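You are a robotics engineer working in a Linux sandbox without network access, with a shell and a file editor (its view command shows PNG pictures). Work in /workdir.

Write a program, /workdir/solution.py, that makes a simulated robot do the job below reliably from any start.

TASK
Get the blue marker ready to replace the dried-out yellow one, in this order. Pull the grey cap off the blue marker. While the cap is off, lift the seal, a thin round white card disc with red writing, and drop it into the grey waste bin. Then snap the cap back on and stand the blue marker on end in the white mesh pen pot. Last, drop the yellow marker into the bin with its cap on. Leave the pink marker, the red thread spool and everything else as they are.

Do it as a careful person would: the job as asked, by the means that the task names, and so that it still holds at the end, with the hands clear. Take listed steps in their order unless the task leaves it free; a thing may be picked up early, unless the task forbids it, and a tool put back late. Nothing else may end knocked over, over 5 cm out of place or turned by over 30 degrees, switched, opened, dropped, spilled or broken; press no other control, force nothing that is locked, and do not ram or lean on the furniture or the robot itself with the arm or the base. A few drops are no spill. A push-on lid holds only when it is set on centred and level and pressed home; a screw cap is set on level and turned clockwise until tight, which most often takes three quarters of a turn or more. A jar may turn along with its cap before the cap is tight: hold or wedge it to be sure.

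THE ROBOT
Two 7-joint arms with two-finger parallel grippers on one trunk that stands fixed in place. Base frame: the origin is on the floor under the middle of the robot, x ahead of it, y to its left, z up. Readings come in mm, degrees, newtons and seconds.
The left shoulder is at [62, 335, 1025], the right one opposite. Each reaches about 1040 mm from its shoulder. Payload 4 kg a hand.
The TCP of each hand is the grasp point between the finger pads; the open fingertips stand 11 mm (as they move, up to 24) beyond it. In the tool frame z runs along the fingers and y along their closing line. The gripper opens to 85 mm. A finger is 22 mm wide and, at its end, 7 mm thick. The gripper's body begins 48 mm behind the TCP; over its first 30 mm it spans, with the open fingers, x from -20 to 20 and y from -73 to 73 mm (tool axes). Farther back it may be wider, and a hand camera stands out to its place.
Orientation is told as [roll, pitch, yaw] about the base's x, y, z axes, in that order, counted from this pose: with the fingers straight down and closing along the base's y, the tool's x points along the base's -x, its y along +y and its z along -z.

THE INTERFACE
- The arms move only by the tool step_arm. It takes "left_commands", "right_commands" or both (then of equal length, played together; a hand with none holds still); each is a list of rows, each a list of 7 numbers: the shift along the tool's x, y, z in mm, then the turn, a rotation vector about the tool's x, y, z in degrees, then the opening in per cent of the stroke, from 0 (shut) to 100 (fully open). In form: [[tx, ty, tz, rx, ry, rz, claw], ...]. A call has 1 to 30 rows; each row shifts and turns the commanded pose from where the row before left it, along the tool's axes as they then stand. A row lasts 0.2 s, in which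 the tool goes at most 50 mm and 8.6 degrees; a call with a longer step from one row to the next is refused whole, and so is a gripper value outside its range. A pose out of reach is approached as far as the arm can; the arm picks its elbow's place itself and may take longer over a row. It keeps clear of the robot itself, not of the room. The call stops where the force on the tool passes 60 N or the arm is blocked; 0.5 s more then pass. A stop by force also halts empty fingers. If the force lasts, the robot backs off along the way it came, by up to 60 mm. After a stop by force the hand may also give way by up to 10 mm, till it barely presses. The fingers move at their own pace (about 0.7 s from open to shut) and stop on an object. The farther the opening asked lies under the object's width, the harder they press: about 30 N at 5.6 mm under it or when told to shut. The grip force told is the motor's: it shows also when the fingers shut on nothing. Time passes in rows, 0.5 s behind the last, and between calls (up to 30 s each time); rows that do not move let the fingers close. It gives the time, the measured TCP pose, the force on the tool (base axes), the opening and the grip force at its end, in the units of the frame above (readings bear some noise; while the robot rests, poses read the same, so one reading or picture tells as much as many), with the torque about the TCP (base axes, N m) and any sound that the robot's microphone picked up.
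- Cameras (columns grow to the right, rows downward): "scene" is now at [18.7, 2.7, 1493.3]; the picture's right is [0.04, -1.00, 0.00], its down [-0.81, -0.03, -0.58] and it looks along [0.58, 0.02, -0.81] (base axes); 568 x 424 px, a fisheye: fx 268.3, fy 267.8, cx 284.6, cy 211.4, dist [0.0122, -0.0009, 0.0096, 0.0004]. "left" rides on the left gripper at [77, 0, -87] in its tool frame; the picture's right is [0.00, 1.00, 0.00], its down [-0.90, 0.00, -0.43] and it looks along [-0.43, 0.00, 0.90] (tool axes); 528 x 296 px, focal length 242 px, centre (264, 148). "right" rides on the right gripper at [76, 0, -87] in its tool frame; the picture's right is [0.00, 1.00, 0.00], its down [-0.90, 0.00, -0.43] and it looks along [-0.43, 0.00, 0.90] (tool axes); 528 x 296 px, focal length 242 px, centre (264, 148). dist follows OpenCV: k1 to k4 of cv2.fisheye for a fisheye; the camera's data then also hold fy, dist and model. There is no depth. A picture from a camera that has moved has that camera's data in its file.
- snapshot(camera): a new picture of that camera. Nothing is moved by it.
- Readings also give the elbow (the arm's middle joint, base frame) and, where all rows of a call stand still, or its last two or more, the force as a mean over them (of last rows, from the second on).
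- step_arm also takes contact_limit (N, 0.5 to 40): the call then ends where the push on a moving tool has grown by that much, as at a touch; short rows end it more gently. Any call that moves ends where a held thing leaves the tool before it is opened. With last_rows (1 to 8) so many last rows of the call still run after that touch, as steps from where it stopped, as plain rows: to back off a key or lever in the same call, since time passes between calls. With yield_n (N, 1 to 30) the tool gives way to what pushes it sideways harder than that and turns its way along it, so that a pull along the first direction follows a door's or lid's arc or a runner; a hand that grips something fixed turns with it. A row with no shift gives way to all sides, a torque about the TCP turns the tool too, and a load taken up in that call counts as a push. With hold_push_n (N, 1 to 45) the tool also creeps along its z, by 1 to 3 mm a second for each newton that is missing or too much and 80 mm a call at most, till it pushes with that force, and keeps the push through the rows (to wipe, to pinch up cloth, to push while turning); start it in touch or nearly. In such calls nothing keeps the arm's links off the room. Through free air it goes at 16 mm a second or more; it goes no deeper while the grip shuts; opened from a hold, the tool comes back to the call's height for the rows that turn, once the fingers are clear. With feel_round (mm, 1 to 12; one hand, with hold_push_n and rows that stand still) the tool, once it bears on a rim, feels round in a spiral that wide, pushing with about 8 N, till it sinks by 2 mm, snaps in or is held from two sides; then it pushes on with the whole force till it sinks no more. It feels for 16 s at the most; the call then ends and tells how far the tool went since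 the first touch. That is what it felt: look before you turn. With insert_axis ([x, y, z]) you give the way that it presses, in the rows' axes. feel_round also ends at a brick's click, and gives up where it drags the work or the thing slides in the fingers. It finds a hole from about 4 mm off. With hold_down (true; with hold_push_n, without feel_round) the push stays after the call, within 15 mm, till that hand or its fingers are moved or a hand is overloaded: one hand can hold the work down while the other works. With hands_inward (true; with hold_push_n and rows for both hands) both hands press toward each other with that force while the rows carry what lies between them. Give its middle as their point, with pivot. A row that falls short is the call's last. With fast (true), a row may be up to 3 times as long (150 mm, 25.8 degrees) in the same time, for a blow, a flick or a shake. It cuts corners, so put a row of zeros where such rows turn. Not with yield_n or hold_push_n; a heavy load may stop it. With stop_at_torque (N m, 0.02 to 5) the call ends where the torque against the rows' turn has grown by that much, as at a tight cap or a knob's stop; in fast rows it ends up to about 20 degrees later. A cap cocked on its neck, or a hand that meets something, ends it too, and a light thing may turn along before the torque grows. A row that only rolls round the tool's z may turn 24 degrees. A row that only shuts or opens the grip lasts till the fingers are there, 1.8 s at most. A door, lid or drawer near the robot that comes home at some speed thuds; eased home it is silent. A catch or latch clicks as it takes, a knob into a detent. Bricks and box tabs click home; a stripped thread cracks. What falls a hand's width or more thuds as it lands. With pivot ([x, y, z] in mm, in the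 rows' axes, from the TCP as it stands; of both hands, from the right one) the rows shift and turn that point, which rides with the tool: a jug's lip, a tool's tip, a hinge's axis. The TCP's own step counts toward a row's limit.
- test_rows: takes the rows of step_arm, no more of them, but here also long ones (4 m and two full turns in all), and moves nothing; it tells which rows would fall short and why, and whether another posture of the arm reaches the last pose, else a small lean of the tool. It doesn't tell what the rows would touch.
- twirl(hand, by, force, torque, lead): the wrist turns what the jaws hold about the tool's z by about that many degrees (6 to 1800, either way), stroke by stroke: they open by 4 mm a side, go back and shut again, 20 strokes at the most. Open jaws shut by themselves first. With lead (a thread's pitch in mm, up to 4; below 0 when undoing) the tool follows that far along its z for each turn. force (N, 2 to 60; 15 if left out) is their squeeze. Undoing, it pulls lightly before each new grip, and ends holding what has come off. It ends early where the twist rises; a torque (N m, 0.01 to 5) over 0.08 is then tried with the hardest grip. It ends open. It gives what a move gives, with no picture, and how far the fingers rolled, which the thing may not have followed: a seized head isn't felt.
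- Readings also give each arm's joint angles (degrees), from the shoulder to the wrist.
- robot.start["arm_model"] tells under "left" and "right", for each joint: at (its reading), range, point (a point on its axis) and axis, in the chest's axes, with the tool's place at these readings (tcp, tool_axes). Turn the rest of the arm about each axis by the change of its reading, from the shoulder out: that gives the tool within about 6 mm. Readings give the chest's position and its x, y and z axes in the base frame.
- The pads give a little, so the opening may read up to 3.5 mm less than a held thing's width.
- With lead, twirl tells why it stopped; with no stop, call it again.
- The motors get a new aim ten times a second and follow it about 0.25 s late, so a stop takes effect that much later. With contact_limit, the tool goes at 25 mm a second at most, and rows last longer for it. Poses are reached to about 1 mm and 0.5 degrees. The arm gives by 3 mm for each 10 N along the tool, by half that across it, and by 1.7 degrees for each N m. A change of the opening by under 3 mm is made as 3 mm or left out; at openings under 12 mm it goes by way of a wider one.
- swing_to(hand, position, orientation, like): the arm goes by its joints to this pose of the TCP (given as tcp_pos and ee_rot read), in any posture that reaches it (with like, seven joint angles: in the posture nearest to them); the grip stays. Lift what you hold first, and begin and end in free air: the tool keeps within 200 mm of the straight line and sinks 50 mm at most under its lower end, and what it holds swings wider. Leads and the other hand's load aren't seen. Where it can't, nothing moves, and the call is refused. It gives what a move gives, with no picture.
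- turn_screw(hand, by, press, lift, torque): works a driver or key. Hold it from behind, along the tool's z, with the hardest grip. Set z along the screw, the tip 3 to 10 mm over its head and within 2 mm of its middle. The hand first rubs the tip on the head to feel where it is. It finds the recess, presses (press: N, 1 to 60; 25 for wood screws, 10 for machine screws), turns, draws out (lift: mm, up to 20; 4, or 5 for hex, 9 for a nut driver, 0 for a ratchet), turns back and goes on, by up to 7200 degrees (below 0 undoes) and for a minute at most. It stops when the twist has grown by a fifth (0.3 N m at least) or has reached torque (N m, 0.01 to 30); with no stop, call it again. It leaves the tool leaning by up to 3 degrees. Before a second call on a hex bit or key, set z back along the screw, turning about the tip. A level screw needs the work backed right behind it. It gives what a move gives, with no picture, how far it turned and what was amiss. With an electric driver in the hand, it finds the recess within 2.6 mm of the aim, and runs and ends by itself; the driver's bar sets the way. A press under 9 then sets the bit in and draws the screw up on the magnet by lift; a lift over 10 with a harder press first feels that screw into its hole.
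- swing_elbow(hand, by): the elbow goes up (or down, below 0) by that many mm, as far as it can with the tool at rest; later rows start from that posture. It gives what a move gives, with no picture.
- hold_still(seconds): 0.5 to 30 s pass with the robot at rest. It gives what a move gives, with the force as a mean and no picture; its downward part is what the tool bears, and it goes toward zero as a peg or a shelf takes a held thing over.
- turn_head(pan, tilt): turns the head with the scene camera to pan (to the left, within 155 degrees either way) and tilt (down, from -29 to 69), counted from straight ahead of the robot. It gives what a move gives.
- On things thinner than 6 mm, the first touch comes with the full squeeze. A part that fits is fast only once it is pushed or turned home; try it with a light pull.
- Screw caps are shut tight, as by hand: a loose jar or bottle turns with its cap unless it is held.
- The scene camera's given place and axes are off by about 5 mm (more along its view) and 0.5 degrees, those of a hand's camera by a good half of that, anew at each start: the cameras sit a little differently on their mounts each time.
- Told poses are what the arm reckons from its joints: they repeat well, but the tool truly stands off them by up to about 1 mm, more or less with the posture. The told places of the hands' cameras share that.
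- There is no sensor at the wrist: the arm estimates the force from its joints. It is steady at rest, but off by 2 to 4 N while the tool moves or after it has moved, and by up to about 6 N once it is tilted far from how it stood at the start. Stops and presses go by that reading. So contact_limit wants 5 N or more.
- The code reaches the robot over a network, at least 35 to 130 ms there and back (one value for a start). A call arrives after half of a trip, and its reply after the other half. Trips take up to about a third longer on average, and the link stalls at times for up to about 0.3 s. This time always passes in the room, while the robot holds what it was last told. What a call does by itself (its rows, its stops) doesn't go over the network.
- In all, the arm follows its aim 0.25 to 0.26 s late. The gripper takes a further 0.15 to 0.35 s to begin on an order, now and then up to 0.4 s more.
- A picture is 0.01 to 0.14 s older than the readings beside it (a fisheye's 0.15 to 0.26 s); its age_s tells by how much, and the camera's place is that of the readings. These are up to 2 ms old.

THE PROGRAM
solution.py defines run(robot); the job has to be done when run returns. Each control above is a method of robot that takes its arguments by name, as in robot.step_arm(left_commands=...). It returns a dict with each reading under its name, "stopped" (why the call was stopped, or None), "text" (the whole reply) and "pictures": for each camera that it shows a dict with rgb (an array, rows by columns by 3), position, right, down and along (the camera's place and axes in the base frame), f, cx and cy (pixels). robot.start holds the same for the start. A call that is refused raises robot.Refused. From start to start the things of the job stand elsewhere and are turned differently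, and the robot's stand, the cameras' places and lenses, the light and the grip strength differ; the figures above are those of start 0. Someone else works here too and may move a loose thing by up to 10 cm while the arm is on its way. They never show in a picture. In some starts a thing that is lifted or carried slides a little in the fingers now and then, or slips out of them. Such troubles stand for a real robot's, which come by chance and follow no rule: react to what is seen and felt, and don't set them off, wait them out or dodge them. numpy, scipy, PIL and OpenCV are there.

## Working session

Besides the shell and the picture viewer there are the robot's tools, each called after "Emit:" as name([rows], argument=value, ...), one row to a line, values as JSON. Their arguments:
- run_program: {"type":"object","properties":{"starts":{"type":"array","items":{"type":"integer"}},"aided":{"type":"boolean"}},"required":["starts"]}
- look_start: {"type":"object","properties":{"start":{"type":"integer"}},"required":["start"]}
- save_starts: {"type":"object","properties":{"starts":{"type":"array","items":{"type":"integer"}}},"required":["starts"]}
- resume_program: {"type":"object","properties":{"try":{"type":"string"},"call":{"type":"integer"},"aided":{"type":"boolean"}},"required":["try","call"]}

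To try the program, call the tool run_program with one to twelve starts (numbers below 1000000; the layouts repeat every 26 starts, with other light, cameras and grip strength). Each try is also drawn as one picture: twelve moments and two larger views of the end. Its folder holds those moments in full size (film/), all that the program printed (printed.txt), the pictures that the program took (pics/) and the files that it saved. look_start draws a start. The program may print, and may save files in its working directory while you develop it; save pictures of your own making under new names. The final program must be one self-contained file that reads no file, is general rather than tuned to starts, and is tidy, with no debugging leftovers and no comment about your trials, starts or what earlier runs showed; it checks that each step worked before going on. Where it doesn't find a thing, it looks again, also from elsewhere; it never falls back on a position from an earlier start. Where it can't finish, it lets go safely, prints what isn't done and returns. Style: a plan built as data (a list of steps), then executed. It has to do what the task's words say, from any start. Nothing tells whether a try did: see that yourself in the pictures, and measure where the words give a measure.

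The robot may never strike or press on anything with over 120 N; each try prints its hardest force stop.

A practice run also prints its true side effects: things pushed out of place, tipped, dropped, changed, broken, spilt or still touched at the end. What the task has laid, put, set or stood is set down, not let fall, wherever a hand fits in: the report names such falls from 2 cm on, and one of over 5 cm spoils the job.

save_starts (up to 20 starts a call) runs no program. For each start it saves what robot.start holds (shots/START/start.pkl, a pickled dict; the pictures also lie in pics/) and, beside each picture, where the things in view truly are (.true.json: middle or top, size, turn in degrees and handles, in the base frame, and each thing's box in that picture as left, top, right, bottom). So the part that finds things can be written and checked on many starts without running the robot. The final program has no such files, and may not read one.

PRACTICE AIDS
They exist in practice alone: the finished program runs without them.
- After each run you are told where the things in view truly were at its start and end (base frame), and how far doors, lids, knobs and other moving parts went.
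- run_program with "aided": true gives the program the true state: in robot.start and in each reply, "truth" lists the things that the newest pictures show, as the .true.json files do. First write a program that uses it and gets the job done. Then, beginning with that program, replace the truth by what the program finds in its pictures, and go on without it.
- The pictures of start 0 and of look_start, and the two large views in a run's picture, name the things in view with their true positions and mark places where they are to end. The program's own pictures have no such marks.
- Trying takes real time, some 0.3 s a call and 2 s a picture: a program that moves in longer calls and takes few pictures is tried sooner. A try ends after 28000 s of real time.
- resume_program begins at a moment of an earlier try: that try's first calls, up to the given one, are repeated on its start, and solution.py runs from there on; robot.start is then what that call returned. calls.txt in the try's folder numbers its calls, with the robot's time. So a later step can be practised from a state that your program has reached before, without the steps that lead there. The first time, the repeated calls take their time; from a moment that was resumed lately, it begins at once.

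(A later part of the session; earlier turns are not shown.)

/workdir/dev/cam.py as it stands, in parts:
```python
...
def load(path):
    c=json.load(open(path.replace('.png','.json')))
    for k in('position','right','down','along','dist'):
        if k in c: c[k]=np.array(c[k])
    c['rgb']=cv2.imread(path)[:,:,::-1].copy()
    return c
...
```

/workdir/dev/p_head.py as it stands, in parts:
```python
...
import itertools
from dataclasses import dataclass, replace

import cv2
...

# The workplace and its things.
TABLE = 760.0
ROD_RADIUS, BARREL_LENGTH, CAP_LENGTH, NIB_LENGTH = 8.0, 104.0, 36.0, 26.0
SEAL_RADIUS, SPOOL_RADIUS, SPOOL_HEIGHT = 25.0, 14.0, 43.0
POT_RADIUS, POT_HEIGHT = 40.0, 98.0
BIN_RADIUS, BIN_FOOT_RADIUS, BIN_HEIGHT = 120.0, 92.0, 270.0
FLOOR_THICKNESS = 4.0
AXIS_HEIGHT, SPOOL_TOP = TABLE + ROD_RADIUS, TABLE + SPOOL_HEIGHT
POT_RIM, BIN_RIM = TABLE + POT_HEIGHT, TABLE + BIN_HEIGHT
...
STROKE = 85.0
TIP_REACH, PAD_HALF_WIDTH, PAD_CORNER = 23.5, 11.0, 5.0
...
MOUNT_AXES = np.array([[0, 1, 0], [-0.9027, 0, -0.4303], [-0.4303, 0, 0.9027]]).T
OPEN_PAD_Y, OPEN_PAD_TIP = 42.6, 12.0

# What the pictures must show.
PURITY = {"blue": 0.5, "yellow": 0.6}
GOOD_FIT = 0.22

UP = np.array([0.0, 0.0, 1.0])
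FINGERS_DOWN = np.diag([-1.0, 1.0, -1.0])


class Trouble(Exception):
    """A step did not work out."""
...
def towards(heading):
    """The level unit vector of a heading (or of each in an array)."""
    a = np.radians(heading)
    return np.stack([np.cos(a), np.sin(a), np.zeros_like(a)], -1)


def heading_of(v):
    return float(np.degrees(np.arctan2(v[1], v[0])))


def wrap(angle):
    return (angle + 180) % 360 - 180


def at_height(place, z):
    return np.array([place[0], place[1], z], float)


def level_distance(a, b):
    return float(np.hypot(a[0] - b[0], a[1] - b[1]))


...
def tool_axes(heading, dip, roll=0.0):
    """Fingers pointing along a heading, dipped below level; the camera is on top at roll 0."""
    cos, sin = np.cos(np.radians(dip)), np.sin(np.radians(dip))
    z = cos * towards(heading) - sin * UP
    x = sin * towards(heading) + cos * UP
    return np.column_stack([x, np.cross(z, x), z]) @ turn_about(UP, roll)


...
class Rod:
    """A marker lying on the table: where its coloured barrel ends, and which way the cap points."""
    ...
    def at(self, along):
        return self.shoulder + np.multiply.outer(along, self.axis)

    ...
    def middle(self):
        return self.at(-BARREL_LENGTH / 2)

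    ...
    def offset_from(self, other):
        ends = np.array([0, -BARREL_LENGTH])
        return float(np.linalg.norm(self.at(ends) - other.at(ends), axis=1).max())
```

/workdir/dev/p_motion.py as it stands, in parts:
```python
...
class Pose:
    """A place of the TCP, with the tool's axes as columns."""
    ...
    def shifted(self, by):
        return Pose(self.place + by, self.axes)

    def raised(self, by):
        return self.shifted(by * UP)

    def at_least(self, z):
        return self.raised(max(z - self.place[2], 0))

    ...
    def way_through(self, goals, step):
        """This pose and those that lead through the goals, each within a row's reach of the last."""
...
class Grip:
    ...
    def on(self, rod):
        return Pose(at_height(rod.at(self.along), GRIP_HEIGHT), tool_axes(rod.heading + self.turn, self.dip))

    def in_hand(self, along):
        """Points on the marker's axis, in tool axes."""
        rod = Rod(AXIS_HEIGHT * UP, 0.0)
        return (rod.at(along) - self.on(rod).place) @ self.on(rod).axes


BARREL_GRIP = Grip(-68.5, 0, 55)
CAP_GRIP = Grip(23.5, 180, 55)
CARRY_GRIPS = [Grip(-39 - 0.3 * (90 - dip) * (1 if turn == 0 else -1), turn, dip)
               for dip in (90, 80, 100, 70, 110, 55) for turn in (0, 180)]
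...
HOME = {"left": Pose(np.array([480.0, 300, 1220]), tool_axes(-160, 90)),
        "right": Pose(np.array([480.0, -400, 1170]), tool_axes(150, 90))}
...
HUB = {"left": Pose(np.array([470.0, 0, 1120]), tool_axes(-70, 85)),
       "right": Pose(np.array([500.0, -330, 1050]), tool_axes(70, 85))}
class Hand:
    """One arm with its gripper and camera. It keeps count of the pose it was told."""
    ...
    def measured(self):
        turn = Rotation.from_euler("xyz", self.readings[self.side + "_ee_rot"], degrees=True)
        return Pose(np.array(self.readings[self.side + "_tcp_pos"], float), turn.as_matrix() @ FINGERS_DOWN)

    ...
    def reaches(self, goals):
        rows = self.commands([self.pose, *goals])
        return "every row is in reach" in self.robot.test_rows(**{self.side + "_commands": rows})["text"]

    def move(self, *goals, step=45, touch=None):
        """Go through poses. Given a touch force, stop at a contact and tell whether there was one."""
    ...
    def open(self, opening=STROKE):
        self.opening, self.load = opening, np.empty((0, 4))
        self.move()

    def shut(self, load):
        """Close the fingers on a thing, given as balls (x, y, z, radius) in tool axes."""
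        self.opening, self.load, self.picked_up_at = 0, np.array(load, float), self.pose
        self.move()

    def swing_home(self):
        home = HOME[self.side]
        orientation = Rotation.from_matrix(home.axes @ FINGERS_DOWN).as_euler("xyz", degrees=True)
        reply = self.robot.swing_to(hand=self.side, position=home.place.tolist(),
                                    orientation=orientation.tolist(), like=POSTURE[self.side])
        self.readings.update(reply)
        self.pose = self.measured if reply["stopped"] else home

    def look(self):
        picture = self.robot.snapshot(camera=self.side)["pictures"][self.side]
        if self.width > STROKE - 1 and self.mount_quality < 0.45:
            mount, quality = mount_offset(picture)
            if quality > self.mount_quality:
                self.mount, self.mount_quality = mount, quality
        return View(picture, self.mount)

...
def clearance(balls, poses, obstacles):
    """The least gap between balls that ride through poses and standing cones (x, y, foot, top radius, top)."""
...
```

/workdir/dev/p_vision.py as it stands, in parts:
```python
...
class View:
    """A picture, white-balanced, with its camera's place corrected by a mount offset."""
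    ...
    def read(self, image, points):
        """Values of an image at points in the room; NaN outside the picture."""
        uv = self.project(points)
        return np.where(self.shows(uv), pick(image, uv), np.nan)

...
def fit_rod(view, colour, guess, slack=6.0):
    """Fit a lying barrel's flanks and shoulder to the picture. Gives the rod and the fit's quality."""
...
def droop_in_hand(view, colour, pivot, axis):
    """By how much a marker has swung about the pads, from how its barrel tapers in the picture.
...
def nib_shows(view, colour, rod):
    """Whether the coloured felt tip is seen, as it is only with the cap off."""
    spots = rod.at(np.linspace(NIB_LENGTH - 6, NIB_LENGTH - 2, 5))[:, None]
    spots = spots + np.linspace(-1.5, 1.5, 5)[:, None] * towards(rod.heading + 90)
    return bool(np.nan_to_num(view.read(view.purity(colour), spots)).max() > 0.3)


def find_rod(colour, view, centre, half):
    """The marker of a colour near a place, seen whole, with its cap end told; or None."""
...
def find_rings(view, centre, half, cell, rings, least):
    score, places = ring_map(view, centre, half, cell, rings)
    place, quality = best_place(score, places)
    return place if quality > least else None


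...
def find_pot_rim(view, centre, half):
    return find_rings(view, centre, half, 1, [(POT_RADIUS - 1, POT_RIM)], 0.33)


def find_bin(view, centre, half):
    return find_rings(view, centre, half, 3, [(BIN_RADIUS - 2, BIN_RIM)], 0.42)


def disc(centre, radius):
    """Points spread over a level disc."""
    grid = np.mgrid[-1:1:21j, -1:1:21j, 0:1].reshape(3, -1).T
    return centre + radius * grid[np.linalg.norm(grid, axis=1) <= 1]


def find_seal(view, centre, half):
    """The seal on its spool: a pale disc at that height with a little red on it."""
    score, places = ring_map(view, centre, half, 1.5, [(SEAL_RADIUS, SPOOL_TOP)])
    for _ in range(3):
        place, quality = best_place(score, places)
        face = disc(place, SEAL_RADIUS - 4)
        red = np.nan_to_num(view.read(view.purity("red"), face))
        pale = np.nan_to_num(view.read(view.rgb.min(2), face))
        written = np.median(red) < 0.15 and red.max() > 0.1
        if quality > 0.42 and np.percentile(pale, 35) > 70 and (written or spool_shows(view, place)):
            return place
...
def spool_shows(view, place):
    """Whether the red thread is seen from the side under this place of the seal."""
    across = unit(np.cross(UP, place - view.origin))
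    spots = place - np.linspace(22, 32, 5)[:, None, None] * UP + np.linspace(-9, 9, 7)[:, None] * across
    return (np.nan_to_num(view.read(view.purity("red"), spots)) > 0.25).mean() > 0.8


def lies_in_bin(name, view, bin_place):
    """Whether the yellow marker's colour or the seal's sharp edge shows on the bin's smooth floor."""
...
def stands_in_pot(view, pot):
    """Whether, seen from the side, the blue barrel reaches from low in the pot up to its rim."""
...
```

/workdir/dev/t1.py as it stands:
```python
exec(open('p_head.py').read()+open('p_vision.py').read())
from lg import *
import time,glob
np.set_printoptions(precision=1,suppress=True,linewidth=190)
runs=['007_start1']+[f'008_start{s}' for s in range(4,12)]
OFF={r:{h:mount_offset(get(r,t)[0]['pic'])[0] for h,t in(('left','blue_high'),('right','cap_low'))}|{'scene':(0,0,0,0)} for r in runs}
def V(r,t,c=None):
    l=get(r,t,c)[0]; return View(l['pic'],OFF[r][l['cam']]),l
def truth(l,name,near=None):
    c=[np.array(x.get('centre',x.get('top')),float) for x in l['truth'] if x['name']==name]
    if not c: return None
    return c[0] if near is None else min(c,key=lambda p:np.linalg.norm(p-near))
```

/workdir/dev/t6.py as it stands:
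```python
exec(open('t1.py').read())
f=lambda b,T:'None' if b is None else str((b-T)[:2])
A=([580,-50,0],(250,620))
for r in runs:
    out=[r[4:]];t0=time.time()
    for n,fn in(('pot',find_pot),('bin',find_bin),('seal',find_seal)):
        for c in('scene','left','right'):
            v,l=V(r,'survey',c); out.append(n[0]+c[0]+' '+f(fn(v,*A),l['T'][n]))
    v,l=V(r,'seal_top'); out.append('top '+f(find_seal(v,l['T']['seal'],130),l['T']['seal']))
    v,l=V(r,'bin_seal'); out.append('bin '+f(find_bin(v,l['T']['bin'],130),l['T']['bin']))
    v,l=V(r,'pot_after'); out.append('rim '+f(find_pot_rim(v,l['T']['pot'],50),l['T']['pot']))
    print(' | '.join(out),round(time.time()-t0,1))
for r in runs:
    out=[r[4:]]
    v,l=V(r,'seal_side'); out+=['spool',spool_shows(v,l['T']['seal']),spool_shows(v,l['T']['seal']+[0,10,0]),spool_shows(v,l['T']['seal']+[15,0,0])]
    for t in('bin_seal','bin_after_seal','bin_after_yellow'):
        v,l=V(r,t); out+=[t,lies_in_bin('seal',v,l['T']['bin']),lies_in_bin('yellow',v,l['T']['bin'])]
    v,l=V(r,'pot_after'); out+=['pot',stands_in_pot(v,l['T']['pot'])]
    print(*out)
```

```bash
cd /workdir/dev; python - <<'E'
s=open('p_motion.py').read()
s=s.replace(" and self.mount_quality < 0.45","")
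open('p_motion.py','w').write(s)
s=open('p_vision.py').read()
s=s.replace('''def find_bin(view, centre, half):
    return find_rings(view, centre, half, 3, [(BIN_RADIUS - 2, BIN_RIM)], 0.42)


def disc(centre, radius):
    """Points spread over a level disc."""
    grid = np.mgrid[-1:1:21j, -1:1:21j, 0:1].reshape(3, -1).T
    return centre + radius * grid[np.linalg.norm(grid, axis=1) <= 1]
''','''def disc(centre, radius):
    """Points spread over a level disc."""
    grid = np.mgrid[-1:1:21j, -1:1:21j, 0:1].reshape(3, -1).T
    return centre + radius * grid[np.linalg.norm(grid, axis=1) <= 1]


def find_bin(view, centre, half):
    """The bin's mouth: a large ring round a plain grey inside."""
    place = find_rings(view, centre, half, 3, [(BIN_RADIUS - 2, BIN_RIM)], 0.28)
    if place is None:
        return None
    shade = np.log(view.grey + 10)
    pattern = np.abs(cv2.GaussianBlur(shade, (0, 0), 1.2) - cv2.GaussianBlur(shade, (0, 0), 3))
    inside = np.nan_to_num(view.read(pattern, disc(place, BIN_RADIUS - 25)), nan=1)
    return place if np.median(inside) < 0.014 else None
''')
open('p_vision.py','w').write(s)
h=open('p_head.py').read()
h=h.replace('''OPEN_PAD_Y, OPEN_PAD_TIP = 42.6, 12.0
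''','''OPEN_PAD_Y, OPEN_PAD_TIP = 42.6, 12.0

# How the hands work.
GRIP_HEIGHT = TABLE + 25.5
LOW_FLIGHT, HIGH_FLIGHT = POT_RIM + 40, BIN_RIM + 100
AJAR, AJAR_FOR_SEAL = 38.0, 27.0
PULL = 50.0
PINCH_DIP, PINCH_BITE, PINCH_LIFT = 16.0, 8.5, 9.0
REACH_CENTRE, REACH_HALF = np.array([580.0, -50, TABLE]), (260, 640)
''').replace("from dataclasses import dataclass, replace","from dataclasses import dataclass\nfrom functools import partial")
open('p_head.py','w').write(h)
E
cat > p_job.py <<'E'
# ----------------------------------------------------------------- the job

FINDERS = {"blue": partial(find_rod, "blue"), "yellow": partial(find_rod, "yellow"),
           "seal": find_seal, "pot": find_pot, "bin": find_bin}
LOOKOUTS = {"left": [Pose(np.array([520.0, 20, 1130]), tool_axes(-90, 80)),
                     Pose(np.array([540.0, -150, 1050]), tool_axes(-90, 65))],
            "right": [Pose(np.array([520.0, -200, 1080]), tool_axes(90, 80)),
                      Pose(np.array([540.0, -480, 1080]), tool_axes(60, 90))]}
SHOULDERS = {"left": np.array([62.0, 335, 1025]), "right": np.array([62.0, -335, 1025])}


def rod_balls(grip):
    along = np.linspace(-BARREL_LENGTH + 5, CAP_LENGTH - 5, 8)
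    return np.c_[grip.in_hand(along), np.full(8, ROD_RADIUS + 1)]


def pinch_pose(seal, heading):
    """Fingers almost level, with the lower one just under the seal's free rim."""
    axes = tool_axes(heading, PINCH_DIP, 90)
    tip = seal - (SEAL_RADIUS - PINCH_BITE) * towards(heading)
    return Pose(tip - PINCH_LIFT * axes[:, 1] - TIP_REACH * axes[:, 2], axes)


class Job:
    """What is known of the things, and the steps of the job."""

    def __init__(self, robot):
        self.robot = robot
        readings = dict(robot.start)
        self.left, self.right = Hand(robot, "left", readings), Hand(robot, "right", readings)
        self.known = {}
        self.seat = CAP_GRIP.along

    # ----- looking

    def overview(self, pan=0):
        self.robot.turn_head(pan=pan, tilt=55)
        return View(self.robot.snapshot(camera="scene")["pictures"]["scene"])

    def views(self, hand):
        """Pictures of the table, from one place after another."""
        yield self.overview()
        for free in [h for h in (hand, self.other(hand)) if not h.holding]:
            for pose in [HOME[free.side], *LOOKOUTS[free.side]]:
                self.travel(free, pose)
                yield free.look()
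            self.go_home(free)
        yield from map(self.overview, (-25, 25))

    def locate(self, name, hand):
        """Where a thing was last seen, or else where a search finds it."""
        if name not in self.known:
            found = (FINDERS[name](view, REACH_CENTRE, REACH_HALF) for view in self.views(hand))
            place = next((place for place in found if place is not None), None)
            if place is None:
                raise Trouble(f"the {NAMES[name]} is nowhere to be seen")
            self.known[name] = place
        return self.known[name]

    def sight(self, name, hand):
        """Look at a round thing from close by. Tells whether it is still where it was seen."""
        last = self.known.pop(name)
        place = FINDERS[name](hand.look(), last, 130)
        if place is None:
            raise Trouble(f"the {NAMES[name]} is not where it was")
        self.known[name] = place
        return level_distance(place, last) < 25

    def watch(self, colour, hand, whole=False):
        """Look at a lying marker from close by and note where it is now. Gives the picture."""
        view, last = hand.look(), self.known.pop(colour)
        rod, quality = fit_rod(view, colour, last)
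        if whole or quality < CLOSE_FIT:
            rod = find_rod(colour, view, last.middle, 170) or (rod if quality > CLOSE_FIT else None)
        if rod is None:
            raise Trouble(f"the {NAMES[colour]} is not where it was")
        self.known[colour] = rod
        if rod.offset_from(last) > 25:
            raise Trouble(f"the {NAMES[colour]} has been moved")
        return view

    # ----- getting about

    def other(self, hand):
        return self.right if hand is self.left else self.left

    def obstacles(self, but=()):
        shapes = {"pot": (POT_RADIUS, POT_RADIUS, POT_RIM), "bin": (BIN_FOOT_RADIUS, BIN_RADIUS, BIN_RIM),
                  "seal": (SEAL_RADIUS, SEAL_RADIUS, SPOOL_TOP), "spool": (SPOOL_RADIUS, SPOOL_RADIUS, SPOOL_TOP)}
        cones = []
        for name, thing in self.known.items():
            if name in shapes and name not in but:
                cones.append((*thing[:2], *shapes[name]))
            elif name not in but:
                cones += [(x, y, ROD_RADIUS, ROD_RADIUS, AXIS_HEIGHT + ROD_RADIUS)
                          for x, y, _ in thing.at(np.linspace(ROD_RADIUS - BARREL_LENGTH, CAP_LENGTH - ROD_RADIUS, 10))]
        return cones

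    def choose(self, hand, options, route_of, room_of):
        """The first option that leaves ample room and is in reach; else the roomiest in reach."""
        rooms = [min(room_of(option), 20) for option in options]
        for index in np.argsort(np.negative(rooms), kind="stable"):
            if rooms[index] > 0 and hand.reaches(route_of(options[index])):
                return options[index]
        raise Trouble(f"the {hand.side} hand finds no clear way")

    def travel(self, hand, goal):
        """Rise, go over the things and come down at a pose in free air."""
        risen, above, hub = hand.pose.at_least(LOW_FLIGHT), goal.at_least(LOW_FLIGHT), HUB[hand.side]
        routes = [[risen, above, goal], [risen, hub, above, goal], [risen.at_least(HIGH_FLIGHT), hub, above, goal],
                  [risen, hub, above.at_least(BIN_RIM), goal]]

        def room(route):
            return clearance(hand.balls(), risen.way_through(route, 20)[1:] or [goal], self.obstacles())

        hand.move(*self.choose(hand, routes, lambda route: route, room))

    def go_home(self, hand):
        if hand.pose.place[2] < HUB[hand.side].place[2]:
            self.travel(hand, HUB[hand.side])
        hand.swing_home()

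    def let_go(self, hand):
        """Open the fingers a little and lift them off what they held."""
        hand.open(AJAR)
        hand.move(hand.pose.raised(50))
        hand.open()

    def set_down(self, hand, pose):
        self.travel(hand, pose.raised(15))
        hand.move(pose, step=3, touch=8)
        self.let_go(hand)

    def stand_back(self, hand):
        """Put down what the hand holds, and take the hand clear."""
        if hand.holding and hand.pose.place[2] > hand.picked_up_at.place[2] + 5:
            self.set_down(hand, hand.picked_up_at)
        elif hand.opening < STROKE:
            self.let_go(hand)
        self.go_home(hand)

    # ----- handling markers

    def take(self, hand, colour, grip, from_afar=True):
        """Come down on a lying marker, watching it on the way, and grip it."""
        if from_afar:
            self.travel(hand, grip.on(self.known[colour]).raised(LOW_FLIGHT - GRIP_HEIGHT))
            self.watch(colour, hand, whole=True)
            hand.move(grip.on(self.known[colour]).raised(35))
        else:
            self.travel(hand, grip.on(self.known[colour]).raised(35))
        self.watch(colour, hand)
        pose = grip.on(self.known[colour])
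        hand.opening = AJAR
        hand.move(pose.raised(25), pose.raised(18))
        if hand.move(pose, step=5, touch=12):
            raise Trouble(f"the fingers met something at the {NAMES[colour]}")
        hand.shut(rod_balls(grip))
        if not 12 < hand.width < 19:
            raise Trouble(f"the fingers missed the {NAMES[colour]}")

    def carry_grip(self, hand, colour, spot=None):
        """A grip about the marker's middle, with room for the hand there and at the spot it goes to."""
        rods = [self.known[colour]] + ([spot] if spot else [])

        def route(grip):
            stops = [grip.on(rod).raised(up) for rod in rods for up in (110, 0, 110)]
            return [hand.pose.at_least(LOW_FLIGHT), HUB[hand.side], *stops]

        def room(grip):
            poses = [grip.on(rod).raised(up) for rod in rods for up in (0, 50, 100)]
            return clearance(hand.balls(AJAR), poses, self.obstacles(but=[colour]))

        return self.choose(hand, CARRY_GRIPS, route, room)

    def room_for_hands(self, rod):
        """How much room both hands have at the blue marker, if it lay so, and the seal's hand beside it."""
        if abs(wrap(rod.heading + 90)) > 25 or np.any(np.abs(rod.shoulder - WORK_CENTRE)[:2] > WORK_HALF):
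            return -np.inf
        cap = CAP_GRIP.on(rod)
        poses = [BARREL_GRIP.on(rod), cap, cap.shifted(PULL * rod.axis)]
        balls = np.vstack([self.left.balls(AJAR), rod_balls(BARREL_GRIP)])
        others = self.obstacles(but=["blue"])
        return min(clearance(balls, poses[:1], others), clearance(self.right.balls(AJAR), poses[1:], others))

    def work_spot(self):
        """The nearest bare stretch of table where the blue marker can lie between the two hands."""
        view, rod = self.overview(), self.known["blue"]
        shifts = np.mgrid[-10:11, -10:11, 0:1].reshape(3, -1).T * [*WORK_HALF, 0] / 10.1
        spots = sorted((Rod(WORK_CENTRE + shift, -90.0) for shift in shifts), key=rod.offset_from)
        for least in (25, 10):
            for spot in spots:
                if self.room_for_hands(spot) > least and is_bare(view, spot, rod):
                    return spot
        raise Trouble("there is no room to work on the blue marker")

    def make_room(self):
        """Lay the blue marker elsewhere if the hands can't work on it where it is."""
        rod = self.locate("blue", self.left)
        if self.room_for_hands(rod) > 6:
            return
        spot = self.work_spot()
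        hand = self.left if rod.middle[1] > -300 or self.right.holding else self.right
        grip = self.carry_grip(hand, "blue", spot)
        self.take(hand, "blue", grip)
        del self.known["blue"]
        self.set_down(hand, grip.on(spot))
        self.known["blue"] = spot
        self.go_home(hand)

    def cap_gap(self):
        """Where the barrel's shoulder is from the held cap: ahead, aside, and its angle to the cap."""
        view = self.watch("blue", self.right)
        rod, heading = self.known["blue"], heading_of(view.tool_axes[:, 0])
        ahead = (rod.shoulder - view.tcp) @ towards(heading)
        aside = (rod.at(10) - view.tcp) @ towards(heading + 90)
        return ahead, aside, wrap(rod.heading + 180 - heading)

    def line_up_cap(self, gap, lift):
        """Bring the cap onto the barrel's axis, that far short of its seat."""
        right = self.right
        for _ in range(4):
            ahead, aside, angle = self.cap_gap()
            heading = heading_of(right.pose.axes[:, 0])
            if max(abs(ahead - self.seat - gap) / 5, abs(aside), abs(angle) / 2) < 0.4:
                return
            nib = right.pose.place + (ahead - 10) * towards(heading) + aside * towards(heading + 90)
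            place = nib - (self.seat + gap - 10) * towards(heading + angle)
            right.move(Pose(at_height(place, GRIP_HEIGHT + lift), tool_axes(heading + angle, CAP_GRIP.dip)), step=5)

    def press_cap_on(self, lift):
        """One go at pushing the cap home. Tells whether it then holds against a light pull."""
        right = self.right
        self.line_up_cap(30, lift)
        self.line_up_cap(15, lift)
        ahead = towards(heading_of(right.pose.axes[:, 0]))
        seated = right.pose.shifted(15 * ahead)
        for beyond in range(0, 37, 6):
            right.move(seated.shifted(beyond * ahead), step=2)
            span = (self.left.measured.place - right.measured.place) @ ahead
            jammed = beyond >= 6 and span > (self.left.pose.place - seated.place) @ ahead + 6
            if jammed or "snap" in right.readings["text"]:
                break
        right.move(seated, step=3)
        pressed = self.cap_gap()[0]
        right.move(seated.shifted(-5 * ahead), step=2)
        pulled = self.cap_gap()[0]
        holds = pressed - self.seat < 7 and pulled - pressed < 2.5
        right.move(seated if holds else seated.shifted(-30 * ahead), step=3)
        return holds

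    # ----- handling the seal and the bin

    def pinch_seal(self):
        """Take the seal off its spool by its two faces."""
        left = self.left
        for _ in range(3):
            axes = tool_axes(20, 60, 90)
            self.travel(left, Pose(self.locate("seal", left) + 70 * UP - 20 * axes[:, 2], axes))
            if self.sight("seal", left):
                break
        seal = self.known["spool"] = self.known["seal"]

        def route(heading):
            pose, back = pinch_pose(seal, heading), -towards(heading)
            return [Pose(pose.place + 30 * back + 70 * UP, tool_axes(heading + 25, 35, 90)),
                    pose.shifted(30 * back + 30 * UP), pose.shifted(25 * back), pose]

        def room(heading):
            return clearance(left.balls(AJAR_FOR_SEAL), route(heading)[1:], self.obstacles(but=["seal", "spool"]))

        *approach, pose = route(self.choose(left, [0, -20, 20, -40, 40], route, room))
        left.opening = AJAR_FOR_SEAL
        left.move(*approach)
        if not spool_shows(left.look(), seal):
            raise Trouble("the seal has been moved")
        left.move(pose, step=5)
        left.shut([(0, 0, TIP_REACH + SEAL_RADIUS - PINCH_BITE, SEAL_RADIUS + 8)])
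        del self.known["seal"]
        left.move(pose.raised(60), step=15)
        if not left.holding:
            raise Trouble("the fingers missed the seal")

    def hover_over_bin(self):
        """Bring the left hand over the bin's mouth, looking at it on arrival."""
        for _ in range(3):
            place = self.locate("bin", self.left)
            axes = tool_axes(heading_of(place - SHOULDERS["left"]), 80, 90)
            self.travel(self.left, Pose(at_height(place, HIGH_FLIGHT), axes))
            if self.sight("bin", self.left):
                return
        raise Trouble("the bin keeps moving")

    def drop_into_bin(self, name):
        left = self.left
        self.hover_over_bin()
        above = Pose(at_height(self.known["bin"], HIGH_FLIGHT), left.pose.axes)
        left.move(above, above.raised(BIN_RIM + 20 - HIGH_FLIGHT))
        left.open()
        left.move(above)
        if not lies_in_bin(name, left.look(), self.known["bin"]):
            raise Trouble(f"the {NAMES[name]} is not seen in the bin")

    def is_binned(self, name):
        """For a thing that was lost from sight: whether it is in the bin after all."""
        if name in self.known:
            return False
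        self.hover_over_bin()
        return lies_in_bin(name, self.left.look(), self.known["bin"])

    # ----- the steps

    def survey(self):
        for hand in (self.right, self.left):
            hand.open()
            self.go_home(hand)
        views = [self.left.look(), self.right.look(), self.overview()]
        for name, finder in FINDERS.items():
            for view in views:
                place = finder(view, REACH_CENTRE, REACH_HALF)
                if place is not None:
                    self.known[name] = place
                    break
        for name in FINDERS:
            self.locate(name, self.left)

    def uncap(self):
        left, right = self.left, self.right
        self.make_room()
        self.take(left, "blue", BARREL_GRIP)
        self.take(right, "blue", CAP_GRIP, from_afar=False)
        self.seat = self.cap_gap()[0]
        gripped, axis = right.pose, self.known["blue"].axis
        right.move(gripped.shifted(20 * axis), step=3)
        right.move(gripped.shifted(PULL * axis), step=8)
        right.load = right.load[-2:]
        if not nib_shows(self.watch("blue", right), "blue", self.known["blue"]):
            raise Trouble("the cap is still on")
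        self.let_go(left)

    def bin_seal(self):
        if not self.is_binned("seal"):
            self.pinch_seal()
            self.drop_into_bin("seal")

    def recap(self):
        left, right = self.left, self.right
        self.make_room()
        self.take(left, "blue", BARREL_GRIP)
        waiting = CAP_GRIP.on(self.known["blue"]).shifted(PULL * self.known["blue"].axis)
        if np.linalg.norm(waiting.place - right.pose.place) > 12:
            self.travel(right, waiting.raised(15))
            right.move(waiting, step=3)
        if not any(map(self.press_cap_on, (0, -0.8, 0.8, 0))):
            raise Trouble("the cap does not snap on")
        right.load, right.picked_up_at = rod_balls(CAP_GRIP), right.pose
        self.let_go(left)
        self.go_home(left)

    def stand_in_pot(self):
        right = self.right
        if not right.holding:
            self.make_room()
            self.take(right, "blue", CAP_GRIP)
        del self.known["blue"]
        for _ in range(3):
            pot = self.locate("pot", right)
            bearing = heading_of(pot - SHOULDERS["right"])
            self.travel(right, Pose(at_height(pot - 70 * towards(bearing), POT_RIM + 160), tool_axes(bearing + 110, 100)))
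            if self.sight("pot", right):
                break
        pivot, axis = CAP_GRIP.in_hand(CAP_LENGTH / 2), CAP_GRIP.in_hand(1) - CAP_GRIP.in_hand(0)
        droop, quality = droop_in_hand(right.look(), "blue", pivot, axis)
        if quality < GOOD_FIT:
            raise Trouble("the blue marker is not seen in the hand")
        axes = tool_axes(bearing + 110, CAP_GRIP.dip + 90 + droop)

        def with_tail_at(z):
            return Pose(at_height(self.known["pot"], z + BARREL_LENGTH + CAP_LENGTH / 2) - axes @ pivot, axes)

        right.move(with_tail_at(POT_RIM + 25))
        if right.move(with_tail_at(POT_RIM - 40), step=5, touch=6):
            raise Trouble("the marker met the pot's rim")
        rim = find_pot_rim(right.look(), self.known["pot"], 50)
        if rim is None or level_distance(rim, self.known["pot"]) > 25:
            raise Trouble("the pot has been moved")
        right.move(with_tail_at(TABLE + FLOOR_THICKNESS + 12), step=10, touch=6)
        if not right.move(with_tail_at(TABLE - 12), step=2, touch=5):
            raise Trouble("the marker does not reach the pot's floor")
        right.open(AJAR)
        right.move(right.pose.shifted(-70 * axes[:, 2]), step=15)
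        if not stands_in_pot(right.look(), self.known["pot"]):
            raise Trouble("the blue marker is not seen in the pot")
        right.open()
        self.go_home(right)

    def bin_yellow(self):
        if not self.is_binned("yellow"):
            self.locate("yellow", self.left)
            self.take(self.left, "yellow", self.carry_grip(self.left, "yellow"))
            del self.known["yellow"]
            self.drop_into_bin("yellow")
        self.go_home(self.left)


@dataclass(frozen=True)
class Step:
    aim: str
    action: object
    hands: tuple
    tries: int = 4


PLAN = [
    Step("find the things", Job.survey, ("left", "right"), 2),
    Step("pull the cap off the blue marker", Job.uncap, ("right", "left")),
    Step("drop the seal into the bin", Job.bin_seal, ("left",)),
    Step("snap the cap back on", Job.recap, ("left",)),
    Step("stand the blue marker in the pen pot", Job.stand_in_pot, ("right",)),
    Step("drop the yellow marker into the bin", Job.bin_yellow, ("left",)),
]


def succeeds(robot, aim, action):
    try:
        action()
        return True
    except (Trouble, robot.Refused) as trouble:
        print(f"Could not {aim}: {trouble}.")
        return False


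def run(robot):
    job = Job(robot)
    for number, step in enumerate(PLAN):
        for _ in range(step.tries):
            if succeeds(robot, step.aim, partial(step.action, job)):
                break
            for side in step.hands:
                succeeds(robot, f"take the {side} hand clear", partial(job.stand_back, getattr(job, side)))
        else:
            for hand in (job.right, job.left):
                succeeds(robot, f"take the {hand.side} hand clear", partial(job.stand_back, hand))
            print("Not done:", "; ".join(left_over.aim for left_over in PLAN[number:]) + ".")
            return
    print("The job is done.")
E
python - <<'E'
h=open('/workdir/dev/p_head.py').read()
h=h.replace('GOOD_FIT = 0.22\n','GOOD_FIT, CLOSE_FIT = 0.22, 0.3\n').replace('''(260, 640)
''','''(260, 640)
WORK_CENTRE, WORK_HALF = np.array([570.0, -170, AXIS_HEIGHT]), (150, 160)
''').replace('''# The workplace and its things.
''','''# The workplace and its things.
NAMES = {"blue": "blue marker", "yellow": "yellow marker", "seal": "seal", "pot": "pen pot", "bin": "bin"}
''')
open('/workdir/dev/p_head.py','w').write(h)
s=open('/workdir/dev/p_vision.py').read()
s+='''def is_bare(view, spot, rod):
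    """Whether the table shows no colour round a spot for a marker, but for that marker itself."""
    along, across = np.arange(-BARREL_LENGTH - 20, CAP_LENGTH + PULL + 30, 5), np.arange(-45, 46, 5)
    points = (spot.at(along)[:, None] + across[:, None] * towards(spot.heading + 90)).reshape(-1, 3)
    own = np.linalg.norm(points[:, None] - rod.at(np.linspace(-BARREL_LENGTH, 0, 10)), axis=2).min(1) < 30
    colourful = view.read(np.ptp(view.rgb, axis=2) / (view.rgb.max(2) + 30), points[~own]) > 0.22
    return colourful.mean() < 0.01


'''
open('/workdir/dev/p_vision.py','w').write(s)
E
cat > p_dev.py <<'E'


# ------------------------------------------------ development logging only
import builtins, json, pickle
_run = run
def _log(*a):
    with open('log.txt', 'a') as f: f.write(' '.join(map(str, a)) + '\n')
def print(*a):
    _log('##', *a); builtins.print(*a)
np.set_printoptions(precision=1, suppress=True, linewidth=200)
class _Spy:
    def __init__(s, r):
        s.r, s.start, s.Refused, s.n, s.T, s.pics = r, r.start, r.Refused, 0, {}, []
    def __getattr__(s, name):
        import sys
        def call(**k):
            f = sys._getframe(1); st = []
            while f and len(st) < 12:
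                st.append(f.f_code.co_name); f = f.f_back
            st = [x for x in st if x not in ('move', 'look', 'succeeds', 'run', '<genexpr>', '<lambda>', '<module>', 'main', 'wrapped')][:4]
            tag = '<'.join(st)
            try: r = getattr(s.r, name)(**k)
            except s.Refused as e:
                _log(s.n, name, tag, 'REFUSED', e); raise
            s.n += 1
            if name == 'test_rows':
                if 'every row' not in r['text']: _log(s.n, 'test', tag, r['text'][:260].replace('\n', ' '))
            elif name == 'snapshot':
                c = k['camera']; s.pics.append(dict(n=s.n, tag=tag, cam=c, pic=r['pictures'][c], truth=r.get('truth'), known=repr(s.job.known), mount=getattr(s.job, c).mount if c != 'scene' else np.zeros(4)))
                tr = [f"{t['name'][:10]}{[round(x) for x in t.get('centre', t.get('top'))]}/{t.get('yaw')}/{t.get('tilt')}" for t in r.get('truth') or [] if t['name'] in ('marker', 'marker cap', 'pen pot', 'waste bin', 'round greeting topper', 'thread spool') and t.get('centre', t.get('top'))[0] < 860]
                _log(s.n, 'snap', c, tag, *tr)
            elif name != 'turn_head':
                h = k.get('hand') or ('left' if 'left_commands' in k else 'right')
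                ex = [x for x in r['text'].split('\n') if not x.startswith(('left', 'right', 'chest', 'head', 'clock'))]
                _log(s.n, h[0], tag, r['clock'], np.array(r[h + '_tcp_pos']), 'F', r[h + '_ft_force'], 'w', r[h + '_grip_width'], 'q', np.round(r[h + '_joint angles']).astype(int), *ex)
            return r
        return call
def _wrap(name):
    f = getattr(Job, name)
    def wrapped(self, *a, **k):
        r = f(self, *a, **k)
        th = self.known.get(a[0]) if a and isinstance(a[0], str) else None
        _log('   =', name, '' if isinstance(r, View) else np.round(r, 2) if isinstance(r, tuple) else r, (th.at(-39), round(th.heading, 1)) if isinstance(th, Rod) else th)
        return r
    setattr(Job, name, wrapped)
for _n in ('watch', 'sight', 'cap_gap', 'carry_grip', 'work_spot', 'press_cap_on'): _wrap(_n)
_init = Job.__init__
def _i(self, robot): _init(self, robot); robot.job = self
Job.__init__ = _i
def run(robot):
    open('log.txt', 'w').close(); spy = _Spy(robot)
    try: _run(spy)
    finally: pickle.dump(spy.pics, open('log.pkl', 'wb'))
E
cat > mk.sh <<'E'
#!/bin/bash
cd /workdir/dev
cat p_head.py p_vision.py p_motion.py p_job.py > ../solution.py
for f in "$@"; do cat $f >> ../solution.py; done
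python -c "import ast;ast.parse(open('../solution.py').read())" && wc -l ../solution.py
E
chmod +x mk.sh; ./mk.sh p_dev.py; python t6.py | head -9
```

```text
1126 ../solution.py
start1 | ps [3.5 5. ] | pl None | pr [-0.1  3. ] | bs [ 7.3 12.3] | bl [-0.3  0.5] | br None | ss [6.4 8. ] | sl [1.9 2.3] | sr None | top [-0.  -0.4] | bin [-0.3 -0.9] | rim [-0.7  5.8] 1.4
start4 | ps [-4.6 15.7] | pl None | pr [-3.8  0.8] | bs [-4.5  2. ] | bl [2.4 1.1] | br None | ss None | sl [2.6 1.1] | sr [-3.6 -1.5] | top [0.7 0.4] | bin [ 0.8 -0.3] | rim [-2.1  4.6] 1.3
start5 | ps [-8.6  3.9] | pl None | pr [0.1 2.3] | bs [-1.4  1.1] | bl [-0. -0.] | br None | ss [-3.9  0.8] | sl [-3.  -1.7] | sr None | top [ 0.4 -1.1] | bin [ 1.1 -1.9] | rim [0.9 4.6] 1.3
start6 | ps [ 5.6 -2.7] | pl None | pr [-1.8  3.1] | bs [11.7 13.2] | bl [-0.7  0.3] | br None | ss [11.2  5.8] | sl [-1.8  2. ] | sr [0.1 1. ] | top [-0.5 -0.7] | bin [ 0.3 -3.1] | rim [-0.7  1.5] 1.3
start7 | ps [-2.7 10. ] | pl None | pr [-0.6  0.1] | bs [ 6.2 -0.3] | bl [0.1 1.2] | br None | ss [2.5 3.8] | sl [0.5 1.2] | sr [ 1.3 -0.6] | top [0.4 0.3] | bin [ 1.1 -0.4] | rim [-1.4  3.5] 1.3
start8 | ps [ 6.3 -5.4] | pl None | pr [-2.2  0.9] | bs [3.3 1.2] | bl [-2.2  0.9] | br None | ss None | sl [-1.2  0.9] | sr None | top [-1.  -1.4] | bin [-0.6 -3. ] | rim [-2.   5.9] 1.4
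start9 | ps [-0.3 -2. ] | pl None | pr [-0.6  0.6] | bs [3.6 2.6] | bl [-0.6  0. ] | br None | ss [ 0.7 -1. ] | sl [-0.2  1.1] | sr [-0.2 -0.9] | top [-0.4 -0.2] | bin [-0.4 -1.1] | rim [-1.1  4.3] 1.4
start10 | ps [-5.9  0.2] | pl None | pr [-0.8 -0.7] | bs [-9.2 -8.3] | bl [1.2 1.1] | br None | ss [-3.4 -4.8] | sl [1.8 2.2] | sr [ 1.  -4.8] | top [0.9 0.4] | bin [1.5 1.7] | rim [-0.2  4.4] 1.3
start11 | ps [-1.4 -2.9] | pl None | pr [-2.8  2.7] | bs [-0.7 -1.3] | bl [-1.6 -0.7] | br None | ss [-0.9 -1.6] | sl [-2.7 -2.1] | sr None | top [-2.3 -2.3] | bin [-1.3 -1.4] | rim [-1.3  5.6] 1.3
```

Emit:
run_program(starts=[8], aided=true)

```text
start 8: the program ran to its end; ended at 137 s after 111 calls; force stops 0; side effects: none; picture: runs/010_start8/film.png
truly, at the start (base frame, mm): marker middle [650.0, -102.0, 768.0], turned -90.0 degrees; round greeting topper middle [650.0, 40.0, 803.0], turned -90.0 degrees; pen pot top [638.0, -393.0, 764.0], turned -16.0 degrees; marker middle [630.0, 138.0, 768.0], turned -90.0 degrees
truly, at the end (base frame, mm): marker middle [637.0, -388.0, 829.0], turned 104.0 degrees; round greeting topper middle [583.0, 361.0, 764.0], turned -87.0 degrees; bin top [617.0, 363.0, 764.0], turned -7.0 degrees; pen pot top [638.0, -393.0, 764.0], turned -16.0 degrees; marker middle [616.0, 359.0, 772.0], turned 178.0 degrees; marker cap middle [637.0, -388.0, 886.0], turned 104.0 degrees; waste bin middle [617.0, 363.0, 895.0], turned -7.0 degrees; pen pot middle [638.0, -393.0, 809.0], turned -16.0 degrees
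truly, parts that move: gift box lip turns from 0 (shut) to 36 (open) degrees: -0 at the start, -0 to -0 on the way, -0 at the end; tapered flap turns from 90 (shut) to -2 (open) degrees: -2 at the start, -2 to -2 on the way, -2 at the end; gift box side turns from 0 (shut) to 10 (open) degrees: 0 at the start, 0 to 0 on the way, 0 at the end; square flap turns from 90 (shut) to 6 (open) degrees: 6 at the start, 6 to 6 on the way, 6 at the end; rhinestone pack end turns from -30 (shut) to 30 (open) degrees: 16.5 at the start, 16.5 to 16.5 on the way, 16.5 at the end; gift box lip turns from 0 (shut) to 36 (open) degrees: -0 at the start, -0 to -0 on the way, -0 at the end; gift box lip turns from 0 (shut) to 36 (open) degrees: -0 at the start, -0 to -0 on the way, -0 at the end; card blank front turns from 0 (shut) to 150 (open) degrees: 30 at the start, 30 to 30 on the way, 30 at the end
The job is done.
```

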